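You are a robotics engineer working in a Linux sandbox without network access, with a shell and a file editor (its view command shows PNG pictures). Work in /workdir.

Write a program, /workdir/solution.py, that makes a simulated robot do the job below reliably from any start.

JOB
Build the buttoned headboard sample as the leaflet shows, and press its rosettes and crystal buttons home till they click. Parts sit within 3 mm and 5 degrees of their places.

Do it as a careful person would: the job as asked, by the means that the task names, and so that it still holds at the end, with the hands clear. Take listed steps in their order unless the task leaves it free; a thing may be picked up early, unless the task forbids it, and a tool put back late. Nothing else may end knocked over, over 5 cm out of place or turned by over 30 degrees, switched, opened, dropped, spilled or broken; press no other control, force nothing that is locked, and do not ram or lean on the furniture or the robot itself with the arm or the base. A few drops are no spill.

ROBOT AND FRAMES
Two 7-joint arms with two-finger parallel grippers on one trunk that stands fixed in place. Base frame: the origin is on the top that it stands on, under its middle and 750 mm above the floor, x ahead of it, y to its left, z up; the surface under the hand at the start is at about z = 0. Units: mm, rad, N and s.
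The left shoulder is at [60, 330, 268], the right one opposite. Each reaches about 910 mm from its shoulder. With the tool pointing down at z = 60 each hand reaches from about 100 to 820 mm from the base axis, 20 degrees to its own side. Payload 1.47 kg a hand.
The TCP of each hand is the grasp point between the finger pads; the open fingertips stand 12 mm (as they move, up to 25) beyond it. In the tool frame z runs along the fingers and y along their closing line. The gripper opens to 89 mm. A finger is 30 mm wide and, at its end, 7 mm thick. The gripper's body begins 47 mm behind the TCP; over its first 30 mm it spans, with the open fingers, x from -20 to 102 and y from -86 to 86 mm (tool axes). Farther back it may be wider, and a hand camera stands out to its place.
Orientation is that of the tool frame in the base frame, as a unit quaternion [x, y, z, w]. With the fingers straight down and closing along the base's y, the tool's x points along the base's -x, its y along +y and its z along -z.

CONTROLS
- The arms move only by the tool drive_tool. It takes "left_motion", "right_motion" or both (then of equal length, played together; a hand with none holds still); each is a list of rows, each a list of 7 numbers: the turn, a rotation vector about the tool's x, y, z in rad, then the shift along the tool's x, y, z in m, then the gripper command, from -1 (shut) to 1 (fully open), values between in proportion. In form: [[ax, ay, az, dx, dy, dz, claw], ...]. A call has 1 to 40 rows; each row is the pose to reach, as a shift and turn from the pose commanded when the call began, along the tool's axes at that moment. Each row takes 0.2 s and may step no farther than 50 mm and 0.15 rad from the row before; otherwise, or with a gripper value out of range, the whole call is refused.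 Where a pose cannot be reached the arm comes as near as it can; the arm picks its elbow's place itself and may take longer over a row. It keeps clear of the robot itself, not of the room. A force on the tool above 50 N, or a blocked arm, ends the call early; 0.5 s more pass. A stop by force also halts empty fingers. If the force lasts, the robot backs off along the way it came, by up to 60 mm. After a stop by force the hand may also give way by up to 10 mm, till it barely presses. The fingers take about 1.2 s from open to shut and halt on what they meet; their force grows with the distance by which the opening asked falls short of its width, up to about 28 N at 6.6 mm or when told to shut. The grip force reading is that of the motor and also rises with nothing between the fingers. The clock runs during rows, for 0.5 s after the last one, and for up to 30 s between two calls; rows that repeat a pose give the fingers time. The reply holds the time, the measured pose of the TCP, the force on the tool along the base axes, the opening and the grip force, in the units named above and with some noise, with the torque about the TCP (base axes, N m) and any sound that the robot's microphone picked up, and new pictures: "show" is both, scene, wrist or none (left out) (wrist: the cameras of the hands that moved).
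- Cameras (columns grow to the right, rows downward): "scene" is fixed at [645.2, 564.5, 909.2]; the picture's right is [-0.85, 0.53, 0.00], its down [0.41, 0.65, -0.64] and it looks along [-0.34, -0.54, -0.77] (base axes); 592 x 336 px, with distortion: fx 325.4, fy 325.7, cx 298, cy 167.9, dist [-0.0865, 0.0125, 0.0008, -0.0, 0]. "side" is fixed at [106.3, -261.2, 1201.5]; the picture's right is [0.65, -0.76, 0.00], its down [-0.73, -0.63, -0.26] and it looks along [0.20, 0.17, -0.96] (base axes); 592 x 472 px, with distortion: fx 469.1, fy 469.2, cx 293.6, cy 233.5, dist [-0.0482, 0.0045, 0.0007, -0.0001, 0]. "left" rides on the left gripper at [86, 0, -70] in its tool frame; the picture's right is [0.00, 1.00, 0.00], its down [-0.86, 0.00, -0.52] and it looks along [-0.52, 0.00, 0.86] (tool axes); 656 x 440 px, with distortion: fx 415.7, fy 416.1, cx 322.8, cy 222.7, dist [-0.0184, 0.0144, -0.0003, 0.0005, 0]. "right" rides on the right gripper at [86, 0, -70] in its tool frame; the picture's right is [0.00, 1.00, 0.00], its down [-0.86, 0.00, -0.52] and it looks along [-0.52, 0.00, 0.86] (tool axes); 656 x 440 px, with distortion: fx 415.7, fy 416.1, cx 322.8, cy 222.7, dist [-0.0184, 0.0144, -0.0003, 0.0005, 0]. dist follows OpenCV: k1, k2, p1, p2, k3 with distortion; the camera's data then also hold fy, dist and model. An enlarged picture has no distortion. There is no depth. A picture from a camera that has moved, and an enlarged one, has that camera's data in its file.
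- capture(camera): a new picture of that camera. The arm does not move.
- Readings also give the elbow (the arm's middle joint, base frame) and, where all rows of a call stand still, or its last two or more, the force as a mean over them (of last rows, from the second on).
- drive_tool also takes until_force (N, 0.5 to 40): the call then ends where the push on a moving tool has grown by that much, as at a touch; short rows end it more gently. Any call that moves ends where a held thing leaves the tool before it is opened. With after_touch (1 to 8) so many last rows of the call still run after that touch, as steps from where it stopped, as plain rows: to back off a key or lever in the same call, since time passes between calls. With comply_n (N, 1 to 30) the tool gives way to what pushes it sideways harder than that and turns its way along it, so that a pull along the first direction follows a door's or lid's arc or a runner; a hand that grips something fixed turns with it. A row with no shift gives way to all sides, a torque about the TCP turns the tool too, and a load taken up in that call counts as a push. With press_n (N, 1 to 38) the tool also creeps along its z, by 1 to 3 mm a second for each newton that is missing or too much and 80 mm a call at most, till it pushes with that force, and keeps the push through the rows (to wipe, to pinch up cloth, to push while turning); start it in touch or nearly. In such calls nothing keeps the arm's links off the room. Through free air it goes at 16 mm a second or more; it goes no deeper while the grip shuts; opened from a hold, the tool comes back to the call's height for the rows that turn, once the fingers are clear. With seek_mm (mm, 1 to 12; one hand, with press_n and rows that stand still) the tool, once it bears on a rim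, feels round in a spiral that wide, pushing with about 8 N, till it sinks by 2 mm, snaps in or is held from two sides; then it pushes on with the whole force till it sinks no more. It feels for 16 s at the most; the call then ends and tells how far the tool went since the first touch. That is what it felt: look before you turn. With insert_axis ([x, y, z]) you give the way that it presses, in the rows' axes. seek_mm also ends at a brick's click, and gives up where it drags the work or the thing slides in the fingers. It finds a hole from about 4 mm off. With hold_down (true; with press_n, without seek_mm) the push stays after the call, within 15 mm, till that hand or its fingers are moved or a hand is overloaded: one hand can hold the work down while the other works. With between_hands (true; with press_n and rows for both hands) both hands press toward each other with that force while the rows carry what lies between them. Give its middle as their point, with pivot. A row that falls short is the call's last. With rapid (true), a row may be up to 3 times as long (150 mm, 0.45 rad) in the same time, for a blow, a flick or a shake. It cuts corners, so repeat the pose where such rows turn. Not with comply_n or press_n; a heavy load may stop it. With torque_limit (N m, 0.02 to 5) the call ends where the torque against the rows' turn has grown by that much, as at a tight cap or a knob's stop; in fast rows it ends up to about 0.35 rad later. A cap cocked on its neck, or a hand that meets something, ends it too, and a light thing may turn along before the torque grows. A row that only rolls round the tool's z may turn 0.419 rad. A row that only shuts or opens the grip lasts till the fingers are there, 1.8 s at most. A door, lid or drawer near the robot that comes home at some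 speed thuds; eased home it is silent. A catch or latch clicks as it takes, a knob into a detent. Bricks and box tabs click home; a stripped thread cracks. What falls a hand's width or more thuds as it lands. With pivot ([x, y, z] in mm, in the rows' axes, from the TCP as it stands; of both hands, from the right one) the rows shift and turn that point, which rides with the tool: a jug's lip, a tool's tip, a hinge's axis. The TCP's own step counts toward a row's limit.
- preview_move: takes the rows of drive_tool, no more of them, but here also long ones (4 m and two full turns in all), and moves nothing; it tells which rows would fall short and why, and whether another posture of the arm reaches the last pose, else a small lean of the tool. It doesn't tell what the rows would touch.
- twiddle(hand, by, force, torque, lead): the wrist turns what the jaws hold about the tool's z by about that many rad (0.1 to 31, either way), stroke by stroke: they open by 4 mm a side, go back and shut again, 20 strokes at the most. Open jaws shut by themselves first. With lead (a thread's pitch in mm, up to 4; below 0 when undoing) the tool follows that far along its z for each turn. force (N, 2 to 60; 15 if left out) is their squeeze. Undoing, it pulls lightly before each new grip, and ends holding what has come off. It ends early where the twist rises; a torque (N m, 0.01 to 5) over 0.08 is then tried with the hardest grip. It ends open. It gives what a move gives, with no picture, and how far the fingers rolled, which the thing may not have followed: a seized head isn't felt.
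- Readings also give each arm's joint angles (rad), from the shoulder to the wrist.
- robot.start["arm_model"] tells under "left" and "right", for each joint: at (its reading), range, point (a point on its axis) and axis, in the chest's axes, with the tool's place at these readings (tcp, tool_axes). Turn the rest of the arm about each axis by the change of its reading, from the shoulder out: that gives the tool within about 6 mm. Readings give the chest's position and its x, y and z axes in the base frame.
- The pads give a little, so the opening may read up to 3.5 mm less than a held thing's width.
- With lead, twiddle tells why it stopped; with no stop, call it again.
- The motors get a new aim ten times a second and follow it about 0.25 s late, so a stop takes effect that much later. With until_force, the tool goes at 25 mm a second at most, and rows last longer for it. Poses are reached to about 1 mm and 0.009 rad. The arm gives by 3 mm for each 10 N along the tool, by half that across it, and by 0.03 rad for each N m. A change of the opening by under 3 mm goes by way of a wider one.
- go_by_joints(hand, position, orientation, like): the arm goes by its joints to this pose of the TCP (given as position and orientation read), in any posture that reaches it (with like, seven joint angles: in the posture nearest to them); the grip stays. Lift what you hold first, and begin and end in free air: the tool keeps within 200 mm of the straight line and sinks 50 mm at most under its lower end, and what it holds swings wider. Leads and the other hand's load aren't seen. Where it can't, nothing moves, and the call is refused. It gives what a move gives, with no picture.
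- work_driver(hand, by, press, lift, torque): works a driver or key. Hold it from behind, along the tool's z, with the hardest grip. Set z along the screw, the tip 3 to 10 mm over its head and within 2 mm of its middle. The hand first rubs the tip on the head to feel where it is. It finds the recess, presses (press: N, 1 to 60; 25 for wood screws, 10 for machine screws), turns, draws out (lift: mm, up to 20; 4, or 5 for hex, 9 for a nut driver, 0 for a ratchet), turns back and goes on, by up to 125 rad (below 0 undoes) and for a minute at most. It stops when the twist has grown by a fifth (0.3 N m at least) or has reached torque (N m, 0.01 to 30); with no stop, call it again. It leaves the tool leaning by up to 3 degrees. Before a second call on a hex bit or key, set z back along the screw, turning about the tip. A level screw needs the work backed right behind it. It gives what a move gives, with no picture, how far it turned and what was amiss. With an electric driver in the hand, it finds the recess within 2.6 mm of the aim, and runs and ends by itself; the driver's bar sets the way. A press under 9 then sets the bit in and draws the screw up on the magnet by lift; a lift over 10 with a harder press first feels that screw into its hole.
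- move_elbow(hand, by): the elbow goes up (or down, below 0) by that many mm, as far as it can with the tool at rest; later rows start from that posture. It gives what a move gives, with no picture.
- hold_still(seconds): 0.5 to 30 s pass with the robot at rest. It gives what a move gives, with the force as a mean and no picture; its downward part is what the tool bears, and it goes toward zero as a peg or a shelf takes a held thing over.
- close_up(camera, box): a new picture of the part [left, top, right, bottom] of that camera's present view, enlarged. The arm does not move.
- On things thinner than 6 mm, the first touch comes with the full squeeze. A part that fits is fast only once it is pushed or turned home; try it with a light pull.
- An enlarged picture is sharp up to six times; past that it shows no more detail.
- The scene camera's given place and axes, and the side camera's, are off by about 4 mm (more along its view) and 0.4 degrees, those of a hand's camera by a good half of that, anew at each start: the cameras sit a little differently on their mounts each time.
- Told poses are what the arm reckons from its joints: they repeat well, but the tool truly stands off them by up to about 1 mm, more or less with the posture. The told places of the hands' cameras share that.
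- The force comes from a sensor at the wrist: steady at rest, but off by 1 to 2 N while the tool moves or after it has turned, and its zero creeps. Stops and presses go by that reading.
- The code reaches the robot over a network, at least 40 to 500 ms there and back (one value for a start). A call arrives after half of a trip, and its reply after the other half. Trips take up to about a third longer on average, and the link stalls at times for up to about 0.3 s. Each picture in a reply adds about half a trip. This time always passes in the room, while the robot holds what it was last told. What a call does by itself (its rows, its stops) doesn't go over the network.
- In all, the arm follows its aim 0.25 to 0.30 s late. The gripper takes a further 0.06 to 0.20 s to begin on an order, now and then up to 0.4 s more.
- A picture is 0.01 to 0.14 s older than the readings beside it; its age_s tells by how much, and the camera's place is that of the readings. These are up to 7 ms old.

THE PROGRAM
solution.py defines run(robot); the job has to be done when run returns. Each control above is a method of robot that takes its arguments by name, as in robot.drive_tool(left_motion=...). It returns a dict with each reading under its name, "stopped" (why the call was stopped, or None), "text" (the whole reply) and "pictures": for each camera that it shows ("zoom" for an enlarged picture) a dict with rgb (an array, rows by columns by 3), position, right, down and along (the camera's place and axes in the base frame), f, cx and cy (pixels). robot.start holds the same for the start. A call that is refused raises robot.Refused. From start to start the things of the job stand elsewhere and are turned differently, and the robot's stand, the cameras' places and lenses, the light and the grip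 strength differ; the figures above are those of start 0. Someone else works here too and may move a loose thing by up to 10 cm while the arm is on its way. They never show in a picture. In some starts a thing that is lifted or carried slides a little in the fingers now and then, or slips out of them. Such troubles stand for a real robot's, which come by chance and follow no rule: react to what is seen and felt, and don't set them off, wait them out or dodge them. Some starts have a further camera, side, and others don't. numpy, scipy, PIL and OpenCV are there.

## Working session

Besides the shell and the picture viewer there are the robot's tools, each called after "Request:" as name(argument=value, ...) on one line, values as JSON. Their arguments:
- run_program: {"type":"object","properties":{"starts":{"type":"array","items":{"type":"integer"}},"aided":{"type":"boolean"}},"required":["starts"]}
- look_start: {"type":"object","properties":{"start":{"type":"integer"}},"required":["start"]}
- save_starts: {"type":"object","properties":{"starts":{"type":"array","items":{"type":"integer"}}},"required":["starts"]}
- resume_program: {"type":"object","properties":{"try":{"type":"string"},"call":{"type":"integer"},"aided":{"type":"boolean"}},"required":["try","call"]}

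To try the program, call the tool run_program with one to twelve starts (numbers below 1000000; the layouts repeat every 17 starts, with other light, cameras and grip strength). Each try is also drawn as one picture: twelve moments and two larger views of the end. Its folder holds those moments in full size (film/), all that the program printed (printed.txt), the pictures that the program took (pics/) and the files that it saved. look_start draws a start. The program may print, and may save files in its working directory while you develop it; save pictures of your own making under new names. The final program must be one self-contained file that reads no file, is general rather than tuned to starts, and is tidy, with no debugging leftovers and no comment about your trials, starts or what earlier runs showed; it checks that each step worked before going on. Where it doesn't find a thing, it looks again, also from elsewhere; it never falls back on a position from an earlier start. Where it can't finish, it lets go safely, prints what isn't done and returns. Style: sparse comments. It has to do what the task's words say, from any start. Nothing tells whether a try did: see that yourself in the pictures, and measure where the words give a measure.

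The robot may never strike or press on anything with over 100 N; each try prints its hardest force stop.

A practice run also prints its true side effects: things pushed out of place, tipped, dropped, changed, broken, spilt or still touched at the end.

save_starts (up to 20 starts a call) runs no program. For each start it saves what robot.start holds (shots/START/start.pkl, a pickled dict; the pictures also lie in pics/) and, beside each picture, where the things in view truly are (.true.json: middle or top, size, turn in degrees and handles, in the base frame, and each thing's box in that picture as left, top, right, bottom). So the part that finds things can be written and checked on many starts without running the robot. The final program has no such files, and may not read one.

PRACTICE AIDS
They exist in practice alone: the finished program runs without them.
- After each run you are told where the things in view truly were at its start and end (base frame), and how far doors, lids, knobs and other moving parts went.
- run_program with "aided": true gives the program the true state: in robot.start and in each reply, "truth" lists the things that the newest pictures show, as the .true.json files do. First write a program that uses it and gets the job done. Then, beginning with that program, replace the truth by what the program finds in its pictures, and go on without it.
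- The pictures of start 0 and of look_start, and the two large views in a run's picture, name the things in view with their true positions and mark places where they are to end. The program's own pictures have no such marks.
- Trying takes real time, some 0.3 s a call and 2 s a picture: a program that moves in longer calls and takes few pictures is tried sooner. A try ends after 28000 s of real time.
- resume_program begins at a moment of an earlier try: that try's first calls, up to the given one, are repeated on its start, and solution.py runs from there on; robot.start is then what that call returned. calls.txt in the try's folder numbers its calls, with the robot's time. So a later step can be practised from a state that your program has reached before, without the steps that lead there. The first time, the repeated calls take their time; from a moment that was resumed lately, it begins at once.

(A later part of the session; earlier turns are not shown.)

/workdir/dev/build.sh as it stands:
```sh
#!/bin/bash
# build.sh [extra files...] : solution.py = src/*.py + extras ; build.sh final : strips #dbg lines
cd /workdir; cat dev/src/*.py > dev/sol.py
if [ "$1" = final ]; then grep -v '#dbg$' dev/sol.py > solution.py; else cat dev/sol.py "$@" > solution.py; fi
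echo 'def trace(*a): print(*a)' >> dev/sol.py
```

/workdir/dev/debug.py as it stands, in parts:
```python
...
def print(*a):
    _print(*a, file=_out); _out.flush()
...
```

Request:
resume_program(try="042_start4", call=378, aided=true)

```text
start 4: the program ran to its end; ended at 811 s after 13 calls; force stops 0; side effects: none; picture: runs/043_start4/film.png
truly, at the start (base frame, mm): plywood backboard middle [454.0, 7.0, 24.0], turned -95.0 degrees; short stile middle [441.0, -196.0, 9.0], turned -6.0 degrees; long rail middle [431.0, -330.0, 9.0], turned -178.0 degrees; short stile middle [466.0, -263.0, 9.0], turned -2.0 degrees; long rail middle [452.0, -389.0, 9.0], turned 2.0 degrees; pink velvet pad middle [364.0, 305.0, 13.0], turned -6.0 degrees; teal velvet pad middle [187.0, 209.0, 13.0], turned -12.0 degrees; teal velvet pad middle [509.0, 263.0, 13.0], turned 175.0 degrees; pink velvet pad middle [656.0, 305.0, 13.0], turned 174.0 degrees; corner rosette middle [446.0, 456.0, 9.0], turned -20.0 degrees; corner rosette middle [555.0, 424.0, 9.0], turned -35.0 degrees; corner rosette middle [278.0, 272.0, 9.0], turned 20.0 degrees; corner rosette middle [317.0, 529.0, 9.0], turned -75.0 degrees; crystal stud button middle [288.0, 141.0, 31.0], turned 89.0 degrees; crystal stud button middle [172.0, -91.0, 25.0], turned -177.0 degrees; crystal stud button middle [215.0, -140.0, 25.0], turned 4.0 degrees
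truly, at the end (base frame, mm): plywood backboard middle [454.0, 7.0, 24.0], turned -95.0 degrees; short stile middle [442.0, -122.0, 27.0], turned -5.0 degrees; long rail middle [354.0, 17.0, 27.0], turned -95.0 degrees; short stile middle [465.0, 136.0, 27.0], turned -6.0 degrees; long rail middle [553.0, -2.0, 27.0], turned 85.0 degrees; pink velvet pad middle [364.0, 305.0, 13.0], turned -6.0 degrees; teal velvet pad middle [187.0, 209.0, 13.0], turned -12.0 degrees; teal velvet pad middle [509.0, 263.0, 13.0], turned 175.0 degrees; pink velvet pad middle [656.0, 305.0, 13.0], turned 174.0 degrees; corner rosette middle [564.0, 126.0, 45.0], turned 5.0 degrees; corner rosette middle [506.0, 75.0, 27.0], turned -55.0 degrees; corner rosette middle [367.0, 145.0, 45.0], turned -44.0 degrees; corner rosette middle [397.0, 111.0, 27.0], turned -113.0 degrees; crystal stud button middle [288.0, 141.0, 31.0], turned 89.0 degrees; crystal stud button middle [172.0, -91.0, 25.0], turned -177.0 degrees; crystal stud button middle [215.0, -140.0, 25.0], turned 4.0 degrees
[{'name': 'corner rosette', 'centre': [526.0, 87.0, 32.0], 'size': [28.0, 28.0, 18.0], 'yaw': -33.0, 'tilt': 85, 'foot_top_z': [13.0, 51.0]}, {'name': 'corner rosette', 'centre': [397.0, 111.0, 27.0], 'size': [28.0, 28.0, 18.0], 'yaw': -113.0, 'tilt': 0, 'foot_top_z': [18.0, 36.0]}]
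[0] sweep left [526.9  86.4  31.8] [-0.5 -0.9  0. ] [534.5  88.9  66.6] [-38.  -12.4   0. ] drags 0
[0] via [ 504.3 -210.9  300. ]
[0] via [458.4 560.  300. ]
[0] down [535.   88.2  69.8] True [-0.4 -0.3  1.3]
[0] swept [497.3  75.6  70.2] False [ 0.3 -1.2  3.2]
sweep True
[{'name': 'corner rosette', 'centre': [506.0, 75.0, 27.0], 'size': [28.0, 28.0, 18.0], 'yaw': -55.0, 'tilt': 180, 'foot_top_z': [18.0, 36.0]}, {'name': 'corner rosette', 'centre': [397.0, 111.0, 27.0], 'size': [28.0, 28.0, 18.0], 'yaw': -113.0, 'tilt': 0, 'foot_top_z': [18.0, 36.0]}]
```

```bash
cd /workdir; ls runs | grep 211; d=$(ls -d runs/*start211); cat $d/printed.txt | head; wc -l $d/calls.txt; awk '{print $1,$2,$4}' $d/calls.txt | tail -90 | tr '\n' ';' | cut -c1-3000; ls $d | head -20
```

```text
034_start211
stile: the stile slipped out
rail: the rail slipped out
rosette: the rosette slipped out
Stopped: no hand gets at a rosette.
Not seated: 1 x rosette, 2 x pink pad, 2 x teal pad, 8 x button
424 runs/034_start211/calls.txt
335 775.9 drive_tool;336 782.4 drive_tool;337 783.8 drive_tool;338 788.1 drive_tool;339 792.8 go_by_joints;340 795.2 drive_tool;341 795.5 capture;342 796.1 preview_move;343 801.3 drive_tool;344 801.7 capture;345 805.2 drive_tool;346 806.8 drive_tool;347 808.9 drive_tool;348 813.8 drive_tool;349 816.2 go_by_joints;350 818.7 go_by_joints;351 821.3 drive_tool;352 821.6 capture;353 824.2 drive_tool;354 825.2 drive_tool;355 826.2 drive_tool;356 827.3 drive_tool;357 828.4 drive_tool;358 829.7 hold_still;359 832.9 drive_tool;360 834.4 drive_tool;361 836.2 drive_tool;362 837.7 drive_tool;363 838.0 preview_move;364 839.6 drive_tool;365 842.4 drive_tool;366 848.9 drive_tool;367 850.3 drive_tool;368 854.6 drive_tool;369 859.8 go_by_joints;370 861.6 drive_tool;371 861.9 capture;372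 862.5 preview_move;373 867.4 drive_tool;374 867.7 capture;375 869.1 drive_tool;376 872.6 drive_tool;377 874.2 drive_tool;378 876.3 drive_tool;379 881.2 drive_tool;380 883.5 go_by_joints;381 885.4 drive_tool;382 888.4 go_by_joints;383 888.7 capture;384 891.1 go_by_joints;385 891.4 capture;386 893.8 go_by_joints;387 894.1 capture;388 897.1 go_by_joints;389 897.5 capture;390 901.5 go_by_joints;391 903.7 drive_tool;392 904.0 capture;393 908.5 go_by_joints;394 908.9 capture;395 911.7 go_by_joints;396 912.0 capture;397 916.6 go_by_joints;398 916.9 capture;399 941.7 drive_tool;400 945.0 go_by_joints;401 946.6 drive_tool;402 953.9 drive_tool;403 955.8 drive_tool;404 960.6 drive_tool;405 962.5 drive_tool;406 966.4 go_by_joints;407 966.7 capture;408 969.1 go_by_joints;409 969.5 capture;410 973.7 go_by_joints;411 974.0 capture;412 978.2 go_by_joints;413 982.5 go_by_joints;414 982.9 capture;415 988.5 go_by_joints;416 990.7 drive_tool;417 991.0 capture;418 995.6 go_by_joints;419 996.0 capture;420 998.9 go_by_joints;421 999.2 capture;422 1003.9 go_by_joints;423 1004.2 capture;424 1037.3 go_by_joints;
calls.txt
film
film.png
pics
printed.txt
solution.py
```

```bash
cd /workdir; bash dev/build.sh final; awk 'length>120' solution.py; python3 /tmp/unused.py; grep -n "trace\|dbg" solution.py; python3 -m py_compile solution.py; cp solution.py dev/final_v3.py; rm -rf dev/src_v3; cp -r dev/src dev/src_v3; md5sum solution.py; sed -n '/^def ways_clear/,/^def meetings/p' solution.py; sed -n 1,30p solution.py
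```

```text
unused def run
9fa351ccab954c4a3b7e1a8e81bc51ef  solution.py
def ways_clear(part, obstacles):
    """Level shifts for a hemmed-in part, as (heading, shift); first those that are free and end in the open."""
    cloud, options = apply(raised(part.T, 2), part.shape.cloud), []
    headings, girdle, room = np.arange(180) * PI / 90, turned((28, 5), (42, 5)), min(obstacles.gap(cloud), 0)
    if part.kind not in ROUND:
        headings = yaw_of(part.T) + np.add.outer((0, PI), (0, -0.05, 0.05, -0.15, 0.15)).ravel()
        girdle = np.vstack([slab(*size, 5) for size in product((0, 40, 80, 120), part.shape.size[1] + (20, 48))])
    for heading, length in product(headings, range(40, 201, 20)) if room > -9 else ():
        way = length * rz(heading)[:, 0]
        hemmed = obstacles.distances(apply(flat(*part.ground + way, yaw_of(part.T)), girdle), slice(None)).min(0) < 1
        blocked = any(obstacles.gap(cloud + share * way) < room - 1.5 for share in np.linspace(0, 1, 15))
        if length == 40 or not blocked:
            cost = 20 * blocked + 10 * hemmed.mean() + length / 100 + max(0, unit(way) @ part.T[:3, 2])
            options.append((cost, heading, way))
    return [option[1:] for option in sorted(options, key=lambda option: option[0])]


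def pushes(part, heading):
    """Poses in which the fingers stand behind a part, as (opening, pose)."""
    cloud = apply(part.T, part.shape.cloud) - part.ground
    behind = (cloud @ rz(heading)[:, 0]).min() - 18
    heights = [z for z in (5, 11, 18, 22, 28) if z < cloud[:, 2].max() - 5]
    starts = [(opening, pose(part.ground + rz(heading) @ (behind, middle + aside, z + fingertip(opening)),
                             downward(heading + turn)))
              for z, (opening, turn, middle), aside in product(heights, PUSHERS, (0, -3, 3, -6, 6))]
    return sorted(starts, key=lambda start: start[0])


def hooks(part, heading):
    """The same for fingers that bear on a rosette: one's inner edge behind its dome, or both on top of its rim."""
    if part.kind == 'rosette' and part.lean < 0.2:
        opening, z, ways = 24, 15, product((7, 8.5), (0, -4, 4, -7, 7), (-PI / 2, PI / 2))
    elif part.kind == 'rosette' and 1.3 < part.lean < 1.8:
        opening, z, ways = 0, 25, product((-8, -3, 2), (0, -3, 3), (0, PI))
    else:
        return []
    return [(opening, pose(part.ground + rz(heading) @ (ahead, aside, z + fingertip(opening)),
                           downward(heading + turn))) for ahead, aside, turn in ways]


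def best_sweep(hands, part, obstacles, barred):
    """How to shift a hemmed-in part, drawn along from above or pushed from behind; or None."""
    def roomy(poses, opening):
        return leeway(*poses) > 2 and all(obstacles.hand_gap(T, opening) > 2 for T in poses)

    @lru_cache(None)
    def starts(heading):
        return [(offered is hooks, opening, T) for offered in (hooks, pushes)
                for opening, T in offered(part, heading) if roomy(way_out(T), opening)]

    for heading, way in ways_clear(part, obstacles):
        for drags, opening, start in starts(heading):
            course = [pose(share * way) @ start for share in np.linspace(1, 0, 15)]
            if roomy(course, opening):
                for hand in sorted(hands, key=lambda hand: hand.effort(part.ground)):
                    posture, strain = hand.arm.best_posture(way_out(start)[3], course[0])
                    if strain < 3 and not is_barred(barred, hand, start):
                        return Sweep(hand, start, way, drags, opening, posture)


def meetings(giver, taker, obstacles):
"""Builds the buttoned headboard sample: stiles, rails, rosettes, pads and crystal buttons, in the leaflet's order."""
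from collections import Counter
from contextlib import suppress
from dataclasses import dataclass
from functools import cached_property, lru_cache
from itertools import islice, product

import cv2
import numpy as np
from numpy.lib.stride_tricks import sliding_window_view
from scipy.ndimage import gaussian_filter1d
from scipy.optimize import differential_evolution, least_squares, linear_sum_assignment
from scipy.spatial.transform import Rotation

PI = np.pi
YAWS = np.arange(12) * PI / 6


# ---------------------------------------------------------------- poses

def rz(a):
    c, s, o = np.cos(a), np.sin(a), np.zeros(np.shape(a))
    return np.stack([c, -s, o, s, c, o, o, o, o + 1], -1).reshape(np.shape(a) + (3, 3))


def ry(a):
    c, s, o = np.cos(a), np.sin(a), np.zeros(np.shape(a))
    return np.stack([c, o, s, o, o + 1, o, -s, o, c], -1).reshape(np.shape(a) + (3, 3))
```

Request:
run_program(starts=[211,216,217,218,219,220])

```text
start 211: the program ran to its end; ended at 1572 s after 685 calls; force stops 0; side effects: none; picture: runs/044_start211/film.png
truly, at the start (base frame, mm): plywood backboard middle [450.0, 282.0, 24.0], turned -90.0 degrees; short stile middle [456.0, 81.0, 9.0], turned 9.0 degrees; long rail middle [408.0, -83.0, 9.0], turned -1.0 degrees; short stile middle [480.0, 5.0, 9.0], turned -1.0 degrees; long rail middle [420.0, -134.0, 9.0], turned 0.0 degrees; pink velvet pad middle [420.0, 548.0, 13.0], turned -8.0 degrees; teal velvet pad middle [283.0, 520.0, 13.0], turned 2.0 degrees; teal velvet pad middle [242.0, 722.0, 13.0], turned 102.0 degrees; pink velvet pad middle [646.0, 624.0, 13.0], turned -46.0 degrees; corner rosette middle [177.0, 411.0, 9.0], turned -39.0 degrees; corner rosette middle [478.0, 807.0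, 9.0], turned 57.0 degrees; corner rosette middle [419.0, 679.0, 9.0], turned 134.0 degrees; corner rosette middle [504.0, 720.0, 9.0], turned 173.0 degrees; crystal stud button middle [254.0, 400.0, 25.0], turned -79.0 degrees; crystal stud button middle [164.0, 224.0, 25.0], turned 72.0 degrees; crystal stud button middle [189.0, 155.0, 25.0], turned 145.0 degrees
truly, at the end (base frame, mm): plywood backboard middle [450.0, 282.0, 24.0], turned -90.0 degrees; short stile middle [449.0, 152.0, 27.0], turned 0.0 degrees; long rail middle [350.0, 282.0, 27.0], turned 90.0 degrees; short stile middle [450.0, 411.0, 27.0], turned 180.0 degrees; long rail middle [549.0, 282.0, 27.0], turned 90.0 degrees; pink velvet pad middle [450.0, 367.0, 31.0], turned 90.0 degrees; teal velvet pad middle [450.0, 254.0, 31.0], turned -90.0 degrees; teal velvet pad middle [450.0, 311.0, 31.0], turned -90.0 degrees; pink velvet pad middle [449.0, 197.0, 31.0], turned -90.0 degrees; corner rosette middle [351.0, 153.0, 45.0], turned -159.0 degrees; corner rosette middle [549.0, 153.0, 45.0], turned -154.0 degrees; corner rosette middle [351.0, 411.0, 45.0], turned 103.0 degrees; corner rosette middle [549.0, 411.0, 45.0], turned -158.0 degrees; crystal stud button middle [412.0, 366.0, 31.0], turned -172.0 degrees; crystal stud button middle [488.0, 310.0, 31.0], turned 158.0 degrees; crystal stud button middle [412.0, 254.0, 31.0], turned -98.0 degrees
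teal pad: the teal pad slipped out
The headboard is built.

start 216: the program ran to its end; ended at 1896 s after 867 calls; force stops 0; side effects: none; picture: runs/044_start216/film.png
truly, at the start (base frame, mm): plywood backboard middle [465.0, -6.0, 24.0], turned -85.0 degrees; short stile middle [435.0, -194.0, 9.0], turned 1.0 degrees; long rail middle [415.0, -324.0, 9.0], turned -2.0 degrees; short stile middle [312.0, -262.0, 9.0], turned 2.0 degrees; long rail middle [414.0, -442.0, 9.0], turned -170.0 degrees; pink velvet pad middle [365.0, 257.0, 13.0], turned 5.0 degrees; teal velvet pad middle [280.0, 275.0, 13.0], turned 0.0 degrees; teal velvet pad middle [457.0, 248.0, 13.0], turned -3.0 degrees; pink velvet pad middle [541.0, 275.0, 13.0], turned 0.0 degrees; corner rosette middle [739.0, 268.0, 9.0], turned 83.0 degrees; corner rosette middle [660.0, 402.0, 9.0], turned -103.0 degrees; corner rosette middle [178.0, 361.0, 9.0], turned 86.0 degrees; corner rosette middle [560.0, 459.0, 9.0], turned 54.0 degrees; crystal stud button middle [131.0, 206.0, 25.0], turned 159.0 degrees; crystal stud button middle [313.0, 100.0, 15.0], turned 8.0 degrees; crystal stud button middle [217.0, 42.0, 25.0], turned 20.0 degrees
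truly, at the end (base frame, mm): plywood backboard middle [465.0, -5.0, 24.0], turned -84.0 degrees; short stile middle [478.0, -134.0, 27.0], turned 6.0 degrees; long rail middle [366.0, -15.0, 27.0], turned 96.0 degrees; short stile middle [453.0, 124.0, 27.0], turned 5.0 degrees; long rail middle [564.0, 4.0, 27.0], turned -84.0 degrees; pink velvet pad middle [457.0, 79.0, 31.0], turned 96.0 degrees; teal velvet pad middle [468.0, -33.0, 31.0], turned 96.0 degrees; teal velvet pad middle [462.0, 24.0, 31.0], turned -85.0 degrees; pink velvet pad middle [472.0, -90.0, 31.0], turned 96.0 degrees; corner rosette middle [576.0, -124.0, 45.0], turned -157.0 degrees; corner rosette middle [551.0, 133.0, 45.0], turned -60.0 degrees; corner rosette middle [354.0, 114.0, 45.0], turned -59.0 degrees; corner rosette middle [379.0, -143.0, 45.0], turned -90.0 degrees; crystal stud button middle [495.0, 83.0, 31.0], turned 22.0 degrees; crystal stud button middle [506.0, -30.0, 31.0], turned -145.0 degrees; crystal stud button middle [500.0, 26.0, 31.0], turned -34.0 degrees
The headboard is built.

start 217: the program ran to its end; ended at 1456 s after 677 calls; force stops 0; side effects: none; picture: runs/044_start217/film.png
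truly, at the start (base frame, mm): plywood backboard middle [449.0, 22.0, 24.0], turned -86.0 degrees; short stile middle [467.0, -168.0, 9.0], turned 1.0 degrees; long rail middle [443.0, -329.0, 9.0], turned 0.0 degrees; short stile middle [464.0, -253.0, 9.0], turned -3.0 degrees; long rail middle [351.0, -389.0, 9.0], turned -5.0 degrees; pink velvet pad middle [610.0, 499.0, 13.0], turned -139.0 degrees; teal velvet pad middle [255.0, 393.0, 13.0], turned -101.0 degrees; teal velvet pad middle [470.0, 306.0, 13.0], turned -4.0 degrees; pink velvet pad middle [601.0, 291.0, 13.0], turned 91.0 degrees; corner rosette middle [261.0, 287.0, 9.0], turned 83.0 degrees; corner rosette middle [190.0, 198.0, 9.0], turned -95.0 degrees; corner rosette middle [581.0, 351.0, 9.0], turned -89.0 degrees; corner rosette middle [342.0, 516.0, 9.0], turned -69.0 degrees; crystal stud button middle [179.0, 43.0, 25.0], turned -175.0 degrees; crystal stud button middle [389.0, 344.0, 25.0], turned -71.0 degrees; crystal stud button middle [183.0, 111.0, 25.0], turned 53.0 degrees
truly, at the end (base frame, mm): plywood backboard middle [449.0, 22.0, 24.0], turned -86.0 degrees; short stile middle [439.0, 151.0, 27.0], turned 4.0 degrees; long rail middle [548.0, 29.0, 27.0], turned 94.0 degrees; short stile middle [458.0, -108.0, 27.0], turned 4.0 degrees; long rail middle [349.0, 14.0, 27.0], turned 94.0 degrees; pink velvet pad middle [444.0, 107.0, 31.0], turned -86.0 degrees; teal velvet pad middle [452.0, -5.0, 31.0], turned -86.0 degrees; teal velvet pad middle [447.0, 51.0, 31.0], turned -86.0 degrees; pink velvet pad middle [455.0, -62.0, 31.0], turned 94.0 degrees; corner rosette middle [341.0, 143.0, 45.0], turned 57.0 degrees; corner rosette middle [359.0, -114.0, 45.0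], turned 116.0 degrees; corner rosette middle [538.0, 157.0, 45.0], turned -54.0 degrees; corner rosette middle [557.0, -100.0, 45.0], turned 89.0 degrees; crystal stud button middle [489.0, -4.0, 31.0], turned 63.0 degrees; crystal stud button middle [481.0, 109.0, 31.0], turned -35.0 degrees; crystal stud button middle [409.0, 47.0, 31.0], turned 90.0 degrees
The headboard is built.

start 218: the program ran to its end; ended at 1574 s after 714 calls; force stops 0; side effects: none; picture: runs/044_start218/film.png
truly, at the start (base frame, mm): plywood backboard middle [449.0, -1.0, 24.0], turned -83.0 degrees; short stile middle [445.0, -195.0, 9.0], turned 0.0 degrees; long rail middle [437.0, -330.0, 9.0], turned -4.0 degrees; short stile middle [432.0, -249.0, 9.0], turned 1.0 degrees; long rail middle [325.0, -473.0, 9.0], turned 173.0 degrees; pink velvet pad middle [363.0, 274.0, 13.0], turned 0.0 degrees; teal velvet pad middle [282.0, 264.0, 13.0], turned 5.0 degrees; teal velvet pad middle [459.0, 273.0, 13.0], turned 1.0 degrees; pink velvet pad middle [612.0, 447.0, 13.0], turned 108.0 degrees; corner rosette middle [322.0, 401.0, 9.0], turned 140.0 degrees; corner rosette middle [469.0, 460.0, 9.0], turned 51.0 degrees; corner rosette middle [645.0, 336.0, 9.0], turned 18.0 degrees; corner rosette middle [412.0, 453.0, 9.0], turned 113.0 degrees; crystal stud button middle [120.0, 118.0, 25.0], turned -102.0 degrees; crystal stud button middle [565.0, 239.0, 25.0], turned -177.0 degrees; crystal stud button middle [206.0, -35.0, 25.0], turned -30.0 degrees
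truly, at the end (base frame, mm): plywood backboard middle [449.0, -2.0, 24.0], turned -83.0 degrees; short stile middle [465.0, -130.0, 27.0], turned 7.0 degrees; long rail middle [548.0, 11.0, 27.0], turned 97.0 degrees; short stile middle [433.0, 127.0, 27.0], turned 7.0 degrees; long rail middle [350.0, -14.0, 27.0], turned -83.0 degrees; pink velvet pad middle [439.0, 83.0, 31.0], turned 97.0 degrees; teal velvet pad middle [453.0, -29.0, 31.0], turned 97.0 degrees; teal velvet pad middle [446.0, 28.0, 31.0], turned 97.0 degrees; pink velvet pad middle [459.0, -85.0, 31.0], turned 97.0 degrees; corner rosette middle [335.0, 114.0, 45.0], turned 118.0 degrees; corner rosette middle [531.0, 139.0, 45.0], turned -76.0 degrees; corner rosette middle [563.0, -117.0, 45.0], turned 175.0 degrees; corner rosette middle [367.0, -142.0, 45.0], turned -36.0 degrees; crystal stud button middle [483.0, 31.0, 31.0], turned 177.0 degrees; crystal stud button middle [476.0, 87.0, 31.0], turned -140.0 degrees; crystal stud button middle [415.0, -34.0, 31.0], turned 97.0 degrees
rosette: the rosette isn't as it was
button: no free way
button: no free way
The headboard is built.

start 219: the program ran to its end; ended at 1630 s after 703 calls; force stops 0; side effects: none; picture: runs/044_start219/film.png
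truly, at the start (base frame, mm): plywood backboard middle [402.0, -45.0, 24.0], turned -91.0 degrees; short stile middle [384.0, -238.0, 9.0], turned 0.0 degrees; long rail middle [434.0, -549.0, 9.0], turned 157.0 degrees; short stile middle [521.0, -331.0, 9.0], turned 11.0 degrees; long rail middle [375.0, -440.0, 9.0], turned -2.0 degrees; pink velvet pad middle [310.0, 207.0, 13.0], turned -5.0 degrees; teal velvet pad middle [230.0, 225.0, 13.0], turned 0.0 degrees; teal velvet pad middle [438.0, 222.0, 13.0], turned -1.0 degrees; pink velvet pad middle [315.0, 427.0, 13.0], turned -96.0 degrees; corner rosette middle [187.0, 379.0, 9.0], turned -30.0 degrees; corner rosette middle [52.0, 139.0, 9.0], turned 161.0 degrees; corner rosette middle [624.0, 342.0, 9.0], turned 111.0 degrees; corner rosette middle [547.0, 353.0, 9.0], turned 37.0 degrees; crystal stud button middle [106.0, 125.0, 25.0], turned -89.0 degrees; crystal stud button middle [145.0, -181.0, 25.0], turned -126.0 degrees; crystal stud button middle [141.0, -253.0, 25.0], turned -14.0 degrees
truly, at the end (base frame, mm): plywood backboard middle [403.0, -45.0, 24.0], turned -91.0 degrees; short stile middle [401.0, -175.0, 27.0], turned -1.0 degrees; long rail middle [502.0, -47.0, 27.0], turned -91.0 degrees; short stile middle [404.0, 85.0, 27.0], turned -1.0 degrees; long rail middle [303.0, -44.0, 27.0], turned 89.0 degrees; pink velvet pad middle [402.0, -130.0, 31.0], turned -91.0 degrees; teal velvet pad middle [402.0, -74.0, 31.0], turned 90.0 degrees; teal velvet pad middle [403.0, -18.0, 31.0], turned 90.0 degrees; pink velvet pad middle [405.0, 39.0, 31.0], turned -91.0 degrees; corner rosette middle [305.0, 85.0, 45.0], turned 149.0 degrees; corner rosette middle [302.0, -173.0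, 45.0], turned -167.0 degrees; corner rosette middle [500.0, -175.0, 45.0], turned -99.0 degrees; corner rosette middle [503.0, 83.0, 45.0], turned 45.0 degrees; crystal stud button middle [442.0, 39.0, 31.0], turned -61.0 degrees; crystal stud button middle [364.0, -73.0, 31.0], turned 23.0 degrees; crystal stud button middle [440.0, -74.0, 31.0], turned -79.0 degrees
rosette: the rosette isn't as it was
button: no free way
The headboard is built.

start 220: the program ran to its end; ended at 1386 s after 696 calls; force stops 0; side effects: none; picture: runs/044_start220/film.png
truly, at the start (base frame, mm): plywood backboard middle [443.0, 87.0, 24.0], turned -87.0 degrees; short stile middle [445.0, -95.0, 9.0], turned 0.0 degrees; long rail middle [494.0, -221.0, 9.0], turned -5.0 degrees; short stile middle [467.0, -156.0, 9.0], turned -180.0 degrees; long rail middle [506.0, -377.0, 9.0], turned 29.0 degrees; pink velvet pad middle [355.0, 359.0, 13.0], turned 6.0 degrees; teal velvet pad middle [218.0, 392.0, 13.0], turned 29.0 degrees; teal velvet pad middle [437.0, 349.0, 13.0], turned 2.0 degrees; pink velvet pad middle [562.0, 337.0, 13.0], turned 4.0 degrees; corner rosette middle [415.0, 516.0, 9.0], turned 101.0 degrees; corner rosette middle [519.0, 480.0, 9.0], turned 19.0 degrees; corner rosette middle [282.0, 552.0, 9.0], turned -27.0 degrees; corner rosette middle [409.0, 611.0, 9.0], turned -175.0 degrees; crystal stud button middle [164.0, 8.0, 25.0], turned -90.0 degrees; crystal stud button middle [280.0, 190.0, 31.0], turned 90.0 degrees; crystal stud button middle [187.0, 150.0, 25.0], turned -117.0 degrees
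truly, at the end (base frame, mm): plywood backboard middle [443.0, 87.0, 24.0], turned -87.0 degrees; short stile middle [436.0, 216.0, 27.0], turned 3.0 degrees; long rail middle [542.0, 92.0, 27.0], turned 93.0 degrees; short stile middle [449.0, -43.0, 27.0], turned -177.0 degrees; long rail middle [343.0, 82.0, 27.0], turned 93.0 degrees; pink velvet pad middle [440.0, 171.0, 31.0], turned 93.0 degrees; teal velvet pad middle [444.0, 59.0, 31.0], turned -87.0 degrees; teal velvet pad middle [441.0, 115.0, 31.0], turned 93.0 degrees; pink velvet pad middle [447.0, 2.0, 31.0], turned 93.0 degrees; corner rosette middle [548.0, -37.0, 45.0], turned -107.0 degrees; corner rosette middle [536.0, 220.0, 45.0], turned 53.0 degrees; corner rosette middle [338.0, 211.0, 45.0], turned -54.0 degrees; corner rosette middle [350.0, -47.0, 45.0], turned 38.0 degrees; crystal stud button middle [406.0, 57.0, 31.0], turned 2.0 degrees; crystal stud button middle [401.0, 170.0, 31.0], turned 63.0 degrees; crystal stud button middle [479.0, 117.0, 31.0], turned -173.0 degrees
The headboard is built.
```

```bash
cd /workdir; md5sum solution.py dev/final_v3.py; ls runs | tail -8
```

```text
9fa351ccab954c4a3b7e1a8e81bc51ef  solution.py
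9fa351ccab954c4a3b7e1a8e81bc51ef  dev/final_v3.py
042_start8
043_start4
044_start211
044_start216
044_start217
044_start218
044_start219
044_start220
```

Request:
run_program(starts=[221,222,223,224,225,226])

```text
start 221: the program ran to its end; ended at 1729 s after 735 calls; force stops 0; side effects: none; picture: runs/045_start221/film.png
truly, at the start (base frame, mm): plywood backboard middle [479.0, -83.0, 24.0], turned -89.0 degrees; short stile middle [442.0, -285.0, 9.0], turned -3.0 degrees; long rail middle [436.0, -424.0, 9.0], turned -1.0 degrees; short stile middle [427.0, -358.0, 9.0], turned 9.0 degrees; long rail middle [434.0, -528.0, 9.0], turned -171.0 degrees; pink velvet pad middle [347.0, 173.0, 13.0], turned -5.0 degrees; teal velvet pad middle [258.0, 198.0, 13.0], turned -2.0 degrees; teal velvet pad middle [444.0, 176.0, 13.0], turned -4.0 degrees; pink velvet pad middle [552.0, 171.0, 13.0], turned 2.0 degrees; corner rosette middle [367.0, 300.0, 9.0], turned -26.0 degrees; corner rosette middle [633.0, 211.0, 9.0], turned -122.0 degrees; corner rosette middle [450.0, 320.0, 9.0], turned 154.0 degrees; corner rosette middle [222.0, 374.0, 9.0], turned -35.0 degrees; crystal stud button middle [265.0, 74.0, 25.0], turned 54.0 degrees; crystal stud button middle [161.0, -13.0, 25.0], turned 102.0 degrees; crystal stud button middle [184.0, -280.0, 25.0], turned -139.0 degrees
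truly, at the end (base frame, mm): plywood backboard middle [479.0, -83.0, 24.0], turned -89.0 degrees; short stile middle [478.0, 47.0, 27.0], turned 1.0 degrees; long rail middle [379.0, -84.0, 27.0], turned 91.0 degrees; short stile middle [481.0, -213.0, 27.0], turned 1.0 degrees; long rail middle [578.0, -82.0, 27.0], turned -89.0 degrees; pink velvet pad middle [480.0, -168.0, 31.0], turned -89.0 degrees; teal velvet pad middle [480.0, -111.0, 31.0], turned -90.0 degrees; teal velvet pad middle [479.0, -54.0, 31.0], turned -90.0 degrees; pink velvet pad middle [479.0, 2.0, 31.0], turned 91.0 degrees; corner rosette middle [579.0, -211.0, 45.0], turned -115.0 degrees; corner rosette middle [576.0, 47.0, 45.0], turned -90.0 degrees; corner rosette middle [378.0, 45.0, 45.0], turned 124.0 degrees; corner rosette middle [381.0, -213.0, 45.0], turned 145.0 degrees; crystal stud button middle [516.0, 2.0, 31.0], turned 92.0 degrees; crystal stud button middle [440.0, -55.0, 31.0], turned 135.0 degrees; crystal stud button middle [442.0, -168.0, 31.0], turned 71.0 degrees
pink pad: the pink pad slipped out
The headboard is built.

start 222: the program ran to its end; ended at 1410 s after 676 calls; force stops 0; side effects: none; picture: runs/045_start222/film.png
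truly, at the start (base frame, mm): plywood backboard middle [465.0, -7.0, 24.0], turned -84.0 degrees; short stile middle [445.0, -195.0, 9.0], turned 0.0 degrees; long rail middle [510.0, -337.0, 9.0], turned 9.0 degrees; short stile middle [393.0, -246.0, 9.0], turned -2.0 degrees; long rail middle [334.0, -417.0, 9.0], turned -1.0 degrees; pink velvet pad middle [350.0, 256.0, 13.0], turned -1.0 degrees; teal velvet pad middle [264.0, 335.0, 13.0], turned 4.0 degrees; teal velvet pad middle [292.0, 509.0, 13.0], turned 62.0 degrees; pink velvet pad middle [562.0, 298.0, 13.0], turned -172.0 degrees; corner rosette middle [421.0, 387.0, 9.0], turned -39.0 degrees; corner rosette middle [85.0, 229.0, 9.0], turned 130.0 degrees; corner rosette middle [473.0, 280.0, 9.0], turned -25.0 degrees; corner rosette middle [612.0, 466.0, 9.0], turned 131.0 degrees; crystal stud button middle [185.0, 133.0, 25.0], turned -115.0 degrees; crystal stud button middle [264.0, 81.0, 25.0], turned -50.0 degrees; crystal stud button middle [145.0, 194.0, 25.0], turned 70.0 degrees
truly, at the end (base frame, mm): plywood backboard middle [465.0, -7.0, 24.0], turned -85.0 degrees; short stile middle [477.0, -136.0, 27.0], turned 5.0 degrees; long rail middle [564.0, 2.0, 27.0], turned 95.0 degrees; short stile middle [452.0, 121.0, 27.0], turned 5.0 degrees; long rail middle [366.0, -17.0, 27.0], turned 95.0 degrees; pink velvet pad middle [458.0, 78.0, 31.0], turned 96.0 degrees; teal velvet pad middle [468.0, -35.0, 31.0], turned 95.0 degrees; teal velvet pad middle [461.0, 21.0, 31.0], turned 95.0 degrees; pink velvet pad middle [473.0, -92.0, 31.0], turned -84.0 degrees; corner rosette middle [354.0, 111.0, 45.0], turned -63.0 degrees; corner rosette middle [379.0, -145.0, 45.0],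 turned 43.0 degrees; corner rosette middle [576.0, -126.0, 45.0], turned 126.0 degrees; corner rosette middle [551.0, 130.0, 45.0], turned 173.0 degrees; crystal stud button middle [419.0, 73.0, 31.0], turned -139.0 degrees; crystal stud button middle [500.0, 24.0, 31.0], turned -104.0 degrees; crystal stud button middle [494.0, 80.0, 31.0], turned -75.0 degrees
button: no free way
The headboard is built.

start 223: the program ran to its end; ended at 1985 s after 901 calls; force stops 0; side effects: none; picture: runs/045_start223/film.png
truly, at the start (base frame, mm): plywood backboard middle [373.0, 238.0, 24.0], turned -91.0 degrees; short stile middle [345.0, 55.0, 9.0], turned 0.0 degrees; long rail middle [320.0, -71.0, 9.0], turned 0.0 degrees; short stile middle [404.0, -245.0, 9.0], turned -160.0 degrees; long rail middle [295.0, -123.0, 9.0], turned -1.0 degrees; pink velvet pad middle [288.0, 519.0, 13.0], turned -77.0 degrees; teal velvet pad middle [49.0, 457.0, 13.0], turned -72.0 degrees; teal velvet pad middle [461.0, 746.0, 13.0], turned -77.0 degrees; pink velvet pad middle [439.0, 504.0, 13.0], turned -179.0 degrees; corner rosette middle [276.0, 661.0, 9.0], turned -124.0 degrees; corner rosette middle [601.0, 599.0, 9.0], turned -14.0 degrees; corner rosette middle [248.0, 775.0, 9.0], turned 23.0 degrees; corner rosette middle [533.0, 552.0, 9.0], turned -117.0 degrees; crystal stud button middle [49.0, 551.0, 25.0], turned 25.0 degrees; crystal stud button middle [199.0, 430.0, 25.0], turned -52.0 degrees; crystal stud button middle [204.0, 232.0, 23.0], turned -19.0 degrees
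truly, at the end (base frame, mm): plywood backboard middle [373.0, 239.0, 24.0], turned -91.0 degrees; short stile middle [375.0, 368.0, 27.0], turned 179.0 degrees; long rail middle [473.0, 237.0, 27.0], turned 89.0 degrees; short stile middle [370.0, 109.0, 27.0], turned 179.0 degrees; long rail middle [273.0, 240.0, 27.0], turned 89.0 degrees; pink velvet pad middle [370.0, 154.0, 31.0], turned 89.0 degrees; teal velvet pad middle [372.0, 211.0, 31.0], turned 89.0 degrees; teal velvet pad middle [373.0, 267.0, 31.0], turned 89.0 degrees; pink velvet pad middle [374.0, 324.0, 31.0], turned 89.0 degrees; corner rosette middle [277.0, 370.0, 45.0], turned -155.0 degrees; corner rosette middle [469.0, 108.0, 45.0], turned 136.0 degrees; corner rosette middle [271.0, 112.0, 45.0], turned 118.0 degrees; corner rosette middle [475.0, 365.0, 45.0], turned -88.0 degrees; crystal stud button middle [413.0, 322.0, 31.0], turned 55.0 degrees; crystal stud button middle [337.0, 324.0, 31.0], turned -18.0 degrees; crystal stud button middle [336.0, 268.0, 31.0], turned -165.0 degrees
rosette: the rosette slipped out
teal pad: no free way
button: the button isn't as it was
button: no free way
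button: no free way
button: no free way
The headboard is built.

start 224: the program ran to its end; ended at 1655 s after 816 calls; force stops 0; side effects: none; picture: runs/045_start224/film.png
truly, at the start (base frame, mm): plywood backboard middle [390.0, 145.0, 24.0], turned -88.0 degrees; short stile middle [399.0, -83.0, 9.0], turned 0.0 degrees; long rail middle [348.0, -336.0, 9.0], turned 13.0 degrees; short stile middle [404.0, -136.0, 9.0], turned 180.0 degrees; long rail middle [341.0, -215.0, 9.0], turned -176.0 degrees; pink velvet pad middle [320.0, 400.0, 13.0], turned 1.0 degrees; teal velvet pad middle [46.0, 472.0, 13.0], turned -177.0 degrees; teal velvet pad middle [403.0, 422.0, 13.0], turned 5.0 degrees; pink velvet pad middle [571.0, 518.0, 13.0], turned 170.0 degrees; corner rosette middle [223.0, 364.0, 9.0], turned 43.0 degrees; corner rosette middle [482.0, 511.0, 9.0], turned 37.0 degrees; corner rosette middle [483.0, 370.0, 9.0], turned 127.0 degrees; corner rosette middle [244.0, 511.0, 9.0], turned -2.0 degrees; crystal stud button middle [160.0, 393.0, 25.0], turned -52.0 degrees; crystal stud button middle [148.0, 176.0, 25.0], turned 40.0 degrees; crystal stud button middle [230.0, 196.0, 31.0], turned 90.0 degrees
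truly, at the end (base frame, mm): plywood backboard middle [391.0, 145.0, 24.0], turned -88.0 degrees; short stile middle [386.0, 274.0, 27.0], turned 2.0 degrees; long rail middle [291.0, 142.0, 27.0], turned 92.0 degrees; short stile middle [395.0, 15.0, 27.0], turned -178.0 degrees; long rail middle [490.0, 149.0, 27.0], turned 92.0 degrees; pink velvet pad middle [388.0, 230.0, 31.0], turned 92.0 degrees; teal velvet pad middle [390.0, 117.0, 31.0], turned 92.0 degrees; teal velvet pad middle [390.0, 174.0, 31.0], turned 92.0 degrees; pink velvet pad middle [394.0, 61.0, 31.0], turned 92.0 degrees; corner rosette middle [296.0, 13.0, 45.0], turned -134.0 degrees; corner rosette middle [485.0, 277.0, 45.0], turned 69.0 degrees; corner rosette middle [494.0, 19.0, 45.0], turned -81.0 degrees; corner rosette middle [288.0, 270.0, 45.0], turned -40.0 degrees; crystal stud button middle [426.0, 231.0, 31.0], turned -49.0 degrees; crystal stud button middle [352.0, 172.0, 31.0], turned -108.0 degrees; crystal stud button middle [428.0, 174.0, 31.0], turned 34.0 degrees
rail: the rail isn't home
button: no free way
button: the arm can't get down to the button
button: no free way
The headboard is built.

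start 225: the program ran to its end; ended at 1397 s after 718 calls; force stops 0; side effects: none; picture: runs/045_start225/film.png
truly, at the start (base frame, mm): plywood backboard middle [454.0, 7.0, 24.0], turned -95.0 degrees; short stile middle [441.0, -196.0, 9.0], turned -6.0 degrees; long rail middle [431.0, -330.0, 9.0], turned -178.0 degrees; short stile middle [466.0, -263.0, 9.0], turned -2.0 degrees; long rail middle [452.0, -389.0, 9.0], turned 2.0 degrees; pink velvet pad middle [364.0, 305.0, 13.0], turned -6.0 degrees; teal velvet pad middle [187.0, 209.0, 13.0], turned -12.0 degrees; teal velvet pad middle [509.0, 263.0, 13.0], turned 175.0 degrees; pink velvet pad middle [656.0, 305.0, 13.0], turned 174.0 degrees; corner rosette middle [446.0, 456.0, 9.0], turned -20.0 degrees; corner rosette middle [555.0, 424.0, 9.0], turned -35.0 degrees; corner rosette middle [278.0, 272.0, 9.0], turned 20.0 degrees; corner rosette middle [317.0, 529.0, 9.0], turned -75.0 degrees; crystal stud button middle [288.0, 141.0, 31.0], turned 89.0 degrees; crystal stud button middle [172.0, -91.0, 25.0], turned -177.0 degrees; crystal stud button middle [215.0, -140.0, 25.0], turned 4.0 degrees
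truly, at the end (base frame, mm): plywood backboard middle [454.0, 7.0, 24.0], turned -95.0 degrees; short stile middle [441.0, -122.0, 27.0], turned -5.0 degrees; long rail middle [355.0, 16.0, 27.0], turned -95.0 degrees; short stile middle [466.0, 136.0, 27.0], turned -5.0 degrees; long rail middle [553.0, -3.0, 27.0], turned 85.0 degrees; pink velvet pad middle [463.0, 92.0, 31.0], turned -95.0 degrees; teal velvet pad middle [451.0, -21.0, 31.0], turned -96.0 degrees; teal velvet pad middle [457.0, 36.0, 31.0], turned 85.0 degrees; pink velvet pad middle [446.0, -78.0, 31.0], turned 84.0 degrees; corner rosette middle [540.0, -131.0, 45.0], turned 125.0 degrees; corner rosette middle [564.0, 126.0, 45.0], turned -10.0 degrees; corner rosette middle [343.0, -112.0, 45.0], turned -135.0 degrees; corner rosette middle [367.0, 145.0, 45.0], turned -111.0 degrees; crystal stud button middle [424.0, 95.0, 31.0], turned 55.0 degrees; crystal stud button middle [413.0, -17.0, 31.0], turned -93.0 degrees; crystal stud button middle [489.0, -24.0, 31.0], turned -120.0 degrees
stile: the stile slipped out
button: no free way
The headboard is built.

start 226: the program ran to its end; ended at 1330 s after 651 calls; force stops 0; side effects: none; picture: runs/045_start226/film.png
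truly, at the start (base frame, mm): plywood backboard middle [454.0, 3.0, 24.0], turned -92.0 degrees; short stile middle [445.0, -195.0, 9.0], turned 0.0 degrees; long rail middle [260.0, -481.0, 9.0], turned -9.0 degrees; short stile middle [553.0, -311.0, 9.0], turned -169.0 degrees; long rail middle [386.0, -393.0, 9.0], turned 1.0 degrees; pink velvet pad middle [367.0, 275.0, 13.0], turned 0.0 degrees; teal velvet pad middle [458.0, 511.0, 13.0], turned 126.0 degrees; teal velvet pad middle [446.0, 316.0, 13.0], turned -179.0 degrees; pink velvet pad middle [660.0, 307.0, 13.0], turned -87.0 degrees; corner rosette middle [111.0, 187.0, 9.0], turned 154.0 degrees; corner rosette middle [549.0, 400.0, 9.0], turned -61.0 degrees; corner rosette middle [196.0, 369.0, 9.0], turned 163.0 degrees; corner rosette middle [221.0, 301.0, 9.0], turned -92.0 degrees; crystal stud button middle [217.0, -87.0, 25.0], turned 150.0 degrees; crystal stud button middle [326.0, -295.0, 25.0], turned 92.0 degrees; crystal stud button middle [189.0, -21.0, 25.0], turned -35.0 degrees
truly, at the end (base frame, mm): plywood backboard middle [455.0, 3.0, 24.0], turned -92.0 degrees; short stile middle [451.0, -126.0, 27.0], turned -2.0 degrees; long rail middle [355.0, 7.0, 27.0], turned 88.0 degrees; short stile middle [458.0, 132.0, 27.0], turned 178.0 degrees; long rail middle [554.0, 1.0, 27.0], turned 88.0 degrees; pink velvet pad middle [458.0, 88.0, 31.0], turned 88.0 degrees; teal velvet pad middle [455.0, 32.0, 31.0], turned 88.0 degrees; teal velvet pad middle [454.0, -25.0, 31.0], turned -92.0 degrees; pink velvet pad middle [452.0, -81.0, 31.0], turned -92.0 degrees; corner rosette middle [352.0, -123.0, 45.0], turned -178.0 degrees; corner rosette middle [557.0, 129.0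, 45.0], turned -34.0 degrees; corner rosette middle [360.0, 135.0, 45.0], turned -138.0 degrees; corner rosette middle [550.0, -129.0, 45.0], turned 146.0 degrees; crystal stud button middle [493.0, 30.0, 31.0], turned 87.0 degrees; crystal stud button middle [492.0, -26.0, 31.0], turned -25.0 degrees; crystal stud button middle [417.0, 32.0, 31.0], turned 20.0 degrees
The headboard is built.
```

```bash
cd /workdir; ls runs/045_start226 runs/045_start226/film | head -40; cat > /tmp/chk.py <<'EOF'
import numpy as np
from itertools import product
# board; stile, rail, stile, rail; pink, teal, teal, pink; rosettes; buttons (true end values as reported)
D = {
211: "450 282 24 -90|449 152 27 0|350 282 27 90|450 411 27 180|549 282 27 90|450 367 31 90|450 254 31 -90|450 311 31 -90|449 197 31 -90|351 153 45|549 153 45|351 411 45|549 411 45|412 366 31|488 310 31|412 254 31",
216: "465 -5 24 -84|478 -134 27 6|366 -15 27 96|453 124 27 5|564 4 27 -84|457 79 31 96|468 -33 31 96|462 24 31 -85|472 -90 31 96|576 -124 45|551 133 45|354 114 45|379 -143 45|495 83 31|506 -30 31|500 26 31",
217: "449 22 24 -86|439 151 27 4|548 29 27 94|458 -108 27 4|349 14 27 94|444 107 31 -86|452 -5 31 -86|447 51 31 -86|455 -62 31 94|341 143 45|359 -114 45|538 157 45|557 -100 45|489 -4 31|481 109 31|409 47 31",
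218: "449 -2 24 -83|465 -130 27 7|548 11 27 97|433 127 27 7|350 -14 27 -83|439 83 31 97|453 -29 31 97|446 28 31 97|459 -85 31 97|335 114 45|531 139 45|563 -117 45|367 -142 45|483 31 31|476 87 31|415 -34 31",
219: "403 -45 24 -91|401 -175 27 -1|502 -47 27 -91|404 85 27 -1|303 -44 27 89|402 -130 31 -91|402 -74 31 90|403 -18 31 90|405 39 31 -91|305 85 45|302 -173 45|500 -175 45|503 83 45|442 39 31|364 -73 31|440 -74 31",
220: "443 87 24 -87|436 216 27 3|542 92 27 93|449 -43 27 -177|343 82 27 93|440 171 31 93|444 59 31 -87|441 115 31 93|447 2 31 93|548 -37 45|536 220 45|338 211 45|350 -47 45|406 57 31|401 170 31|479 117 31",
221: "479 -83 24 -89|478 47 27 1|379 -84 27 91|481 -213 27 1|578 -82 27 -89|480 -168 31 -89|480 -111 31 -90|479 -54 31 -90|479 2 31 91|579 -211 45|576 47 45|378 45 45|381 -213 45|516 2 31|440 -55 31|442 -168 31",
222: "465 -7 24 -85|477 -136 27 5|564 2 27 95|452 121 27 5|366 -17 27 95|458 78 31 96|468 -35 31 95|461 21 31 95|473 -92 31 -84|354 111 45|379 -145 45|576 -126 45|551 130 45|419 73 31|500 24 31|494 80 31",
223: "373 239 24 -91|375 368 27 179|473 237 27 89|370 109 27 179|273 240 27 89|370 154 31 89|372 211 31 89|373 267 31 89|374 324 31 89|277 370 45|469 108 45|271 112 45|475 365 45|413 322 31|337 324 31|336 268 31",
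224: "391 145 24 -88|386 274 27 2|291 142 27 92|395 15 27 -178|490 149 27 92|388 230 31 92|390 117 31 92|390 174 31 92|394 61 31 92|296 13 45|485 277 45|494 19 45|288 270 45|426 231 31|352 172 31|428 174 31",
225: "454 7 24 -95|441 -122 27 -5|355 16 27 -95|466 136 27 -5|553 -3 27 85|463 92 31 -95|451 -21 31 -96|457 36 31 85|446 -78 31 84|540 -131 45|564 126 45|343 -112 45|367 145 45|424 95 31|413 -17 31|489 -24 31",
226: "455 3 24 -92|451 -126 27 -2|355 7 27 88|458 132 27 178|554 1 27 88|458 88 31 88|455 32 31 88|454 -25 31 -92|452 -81 31 -92|352 -123 45|557 129 45|360 135 45|550 -129 45|493 30 31|492 -26 31|417 32 31",
}
S = {'stile': [(0, 129, 27), (0, -129, 27)], 'rail': [(99, 0, 27), (-99, 0, 27)], 'pink': [(0, 84.75, 30.5), (0, -84.75, 30.5)], 'teal': [(0, 28.25, 30.5), (0, -28.25, 30.5)],
     'rosette': [(x, y, 45) for x, y in product((99, -99), (129, -129))], 'button': [(x, y, 30.8) for x, y in product((38, -38), (84.75, 28.25, -28.25, -84.75))]}
K = 'stile rail stile rail pink teal teal pink rosette rosette rosette rosette button button button'.split()
for s, t in D.items():
    b, *P = [list(map(float, p.split())) for p in t.split('|')]; a = np.radians(b[3] + 90); R = np.array([[np.cos(a), np.sin(a), 0], [-np.sin(a), np.cos(a), 0], [0, 0, 1]])
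    e, g, used = [], [], set()
    for k, p in zip(K, P):
        d = np.linalg.norm(np.array(S[k]) - R @ (np.array(p[:3]) - (b[0], b[1], 0)), axis=1); e.append(d.min()); used.add((k, d.argmin()))
        if len(p) > 3: g.append(abs((p[3] - b[3] - 90 * (k == 'stile') + 90) % 180 - 90))
    print(s, 'worst %.1f mm (%s), %.0f deg, distinct seats %d/15' % (max(e), K[int(np.argmax(e))], max(g), len(used)))
EOF
python3 /tmp/chk.py
```

```text
runs/045_start226:
calls.txt
film
film.png
pics
printed.txt
solution.py

runs/045_start226/film:
00_0s.png
01_41s.png
02_83s.png
03_144s.png
04_231s.png
05_327s.png
06_454s.png
07_631s.png
08_826s.png
09_1016s.png
10_1195s.png
11_1330s.png
211 worst 1.4 mm (stile), 0 deg, distinct seats 15/15
216 worst 2.1 mm (pink), 1 deg, distinct seats 15/15
217 worst 1.7 mm (rail), 0 deg, distinct seats 15/15
218 worst 2.1 mm (teal), 0 deg, distinct seats 15/15
219 worst 1.6 mm (stile), 1 deg, distinct seats 15/15
220 worst 1.6 mm (pink), 0 deg, distinct seats 15/15
221 worst 1.6 mm (stile), 1 deg, distinct seats 15/15
222 worst 2.2 mm (rosette), 1 deg, distinct seats 15/15
223 worst 1.6 mm (pink), 0 deg, distinct seats 15/15
224 worst 2.1 mm (teal), 0 deg, distinct seats 15/15
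225 worst 1.8 mm (stile), 1 deg, distinct seats 15/15
226 worst 1.5 mm (rosette), 0 deg, distinct seats 15/15
```

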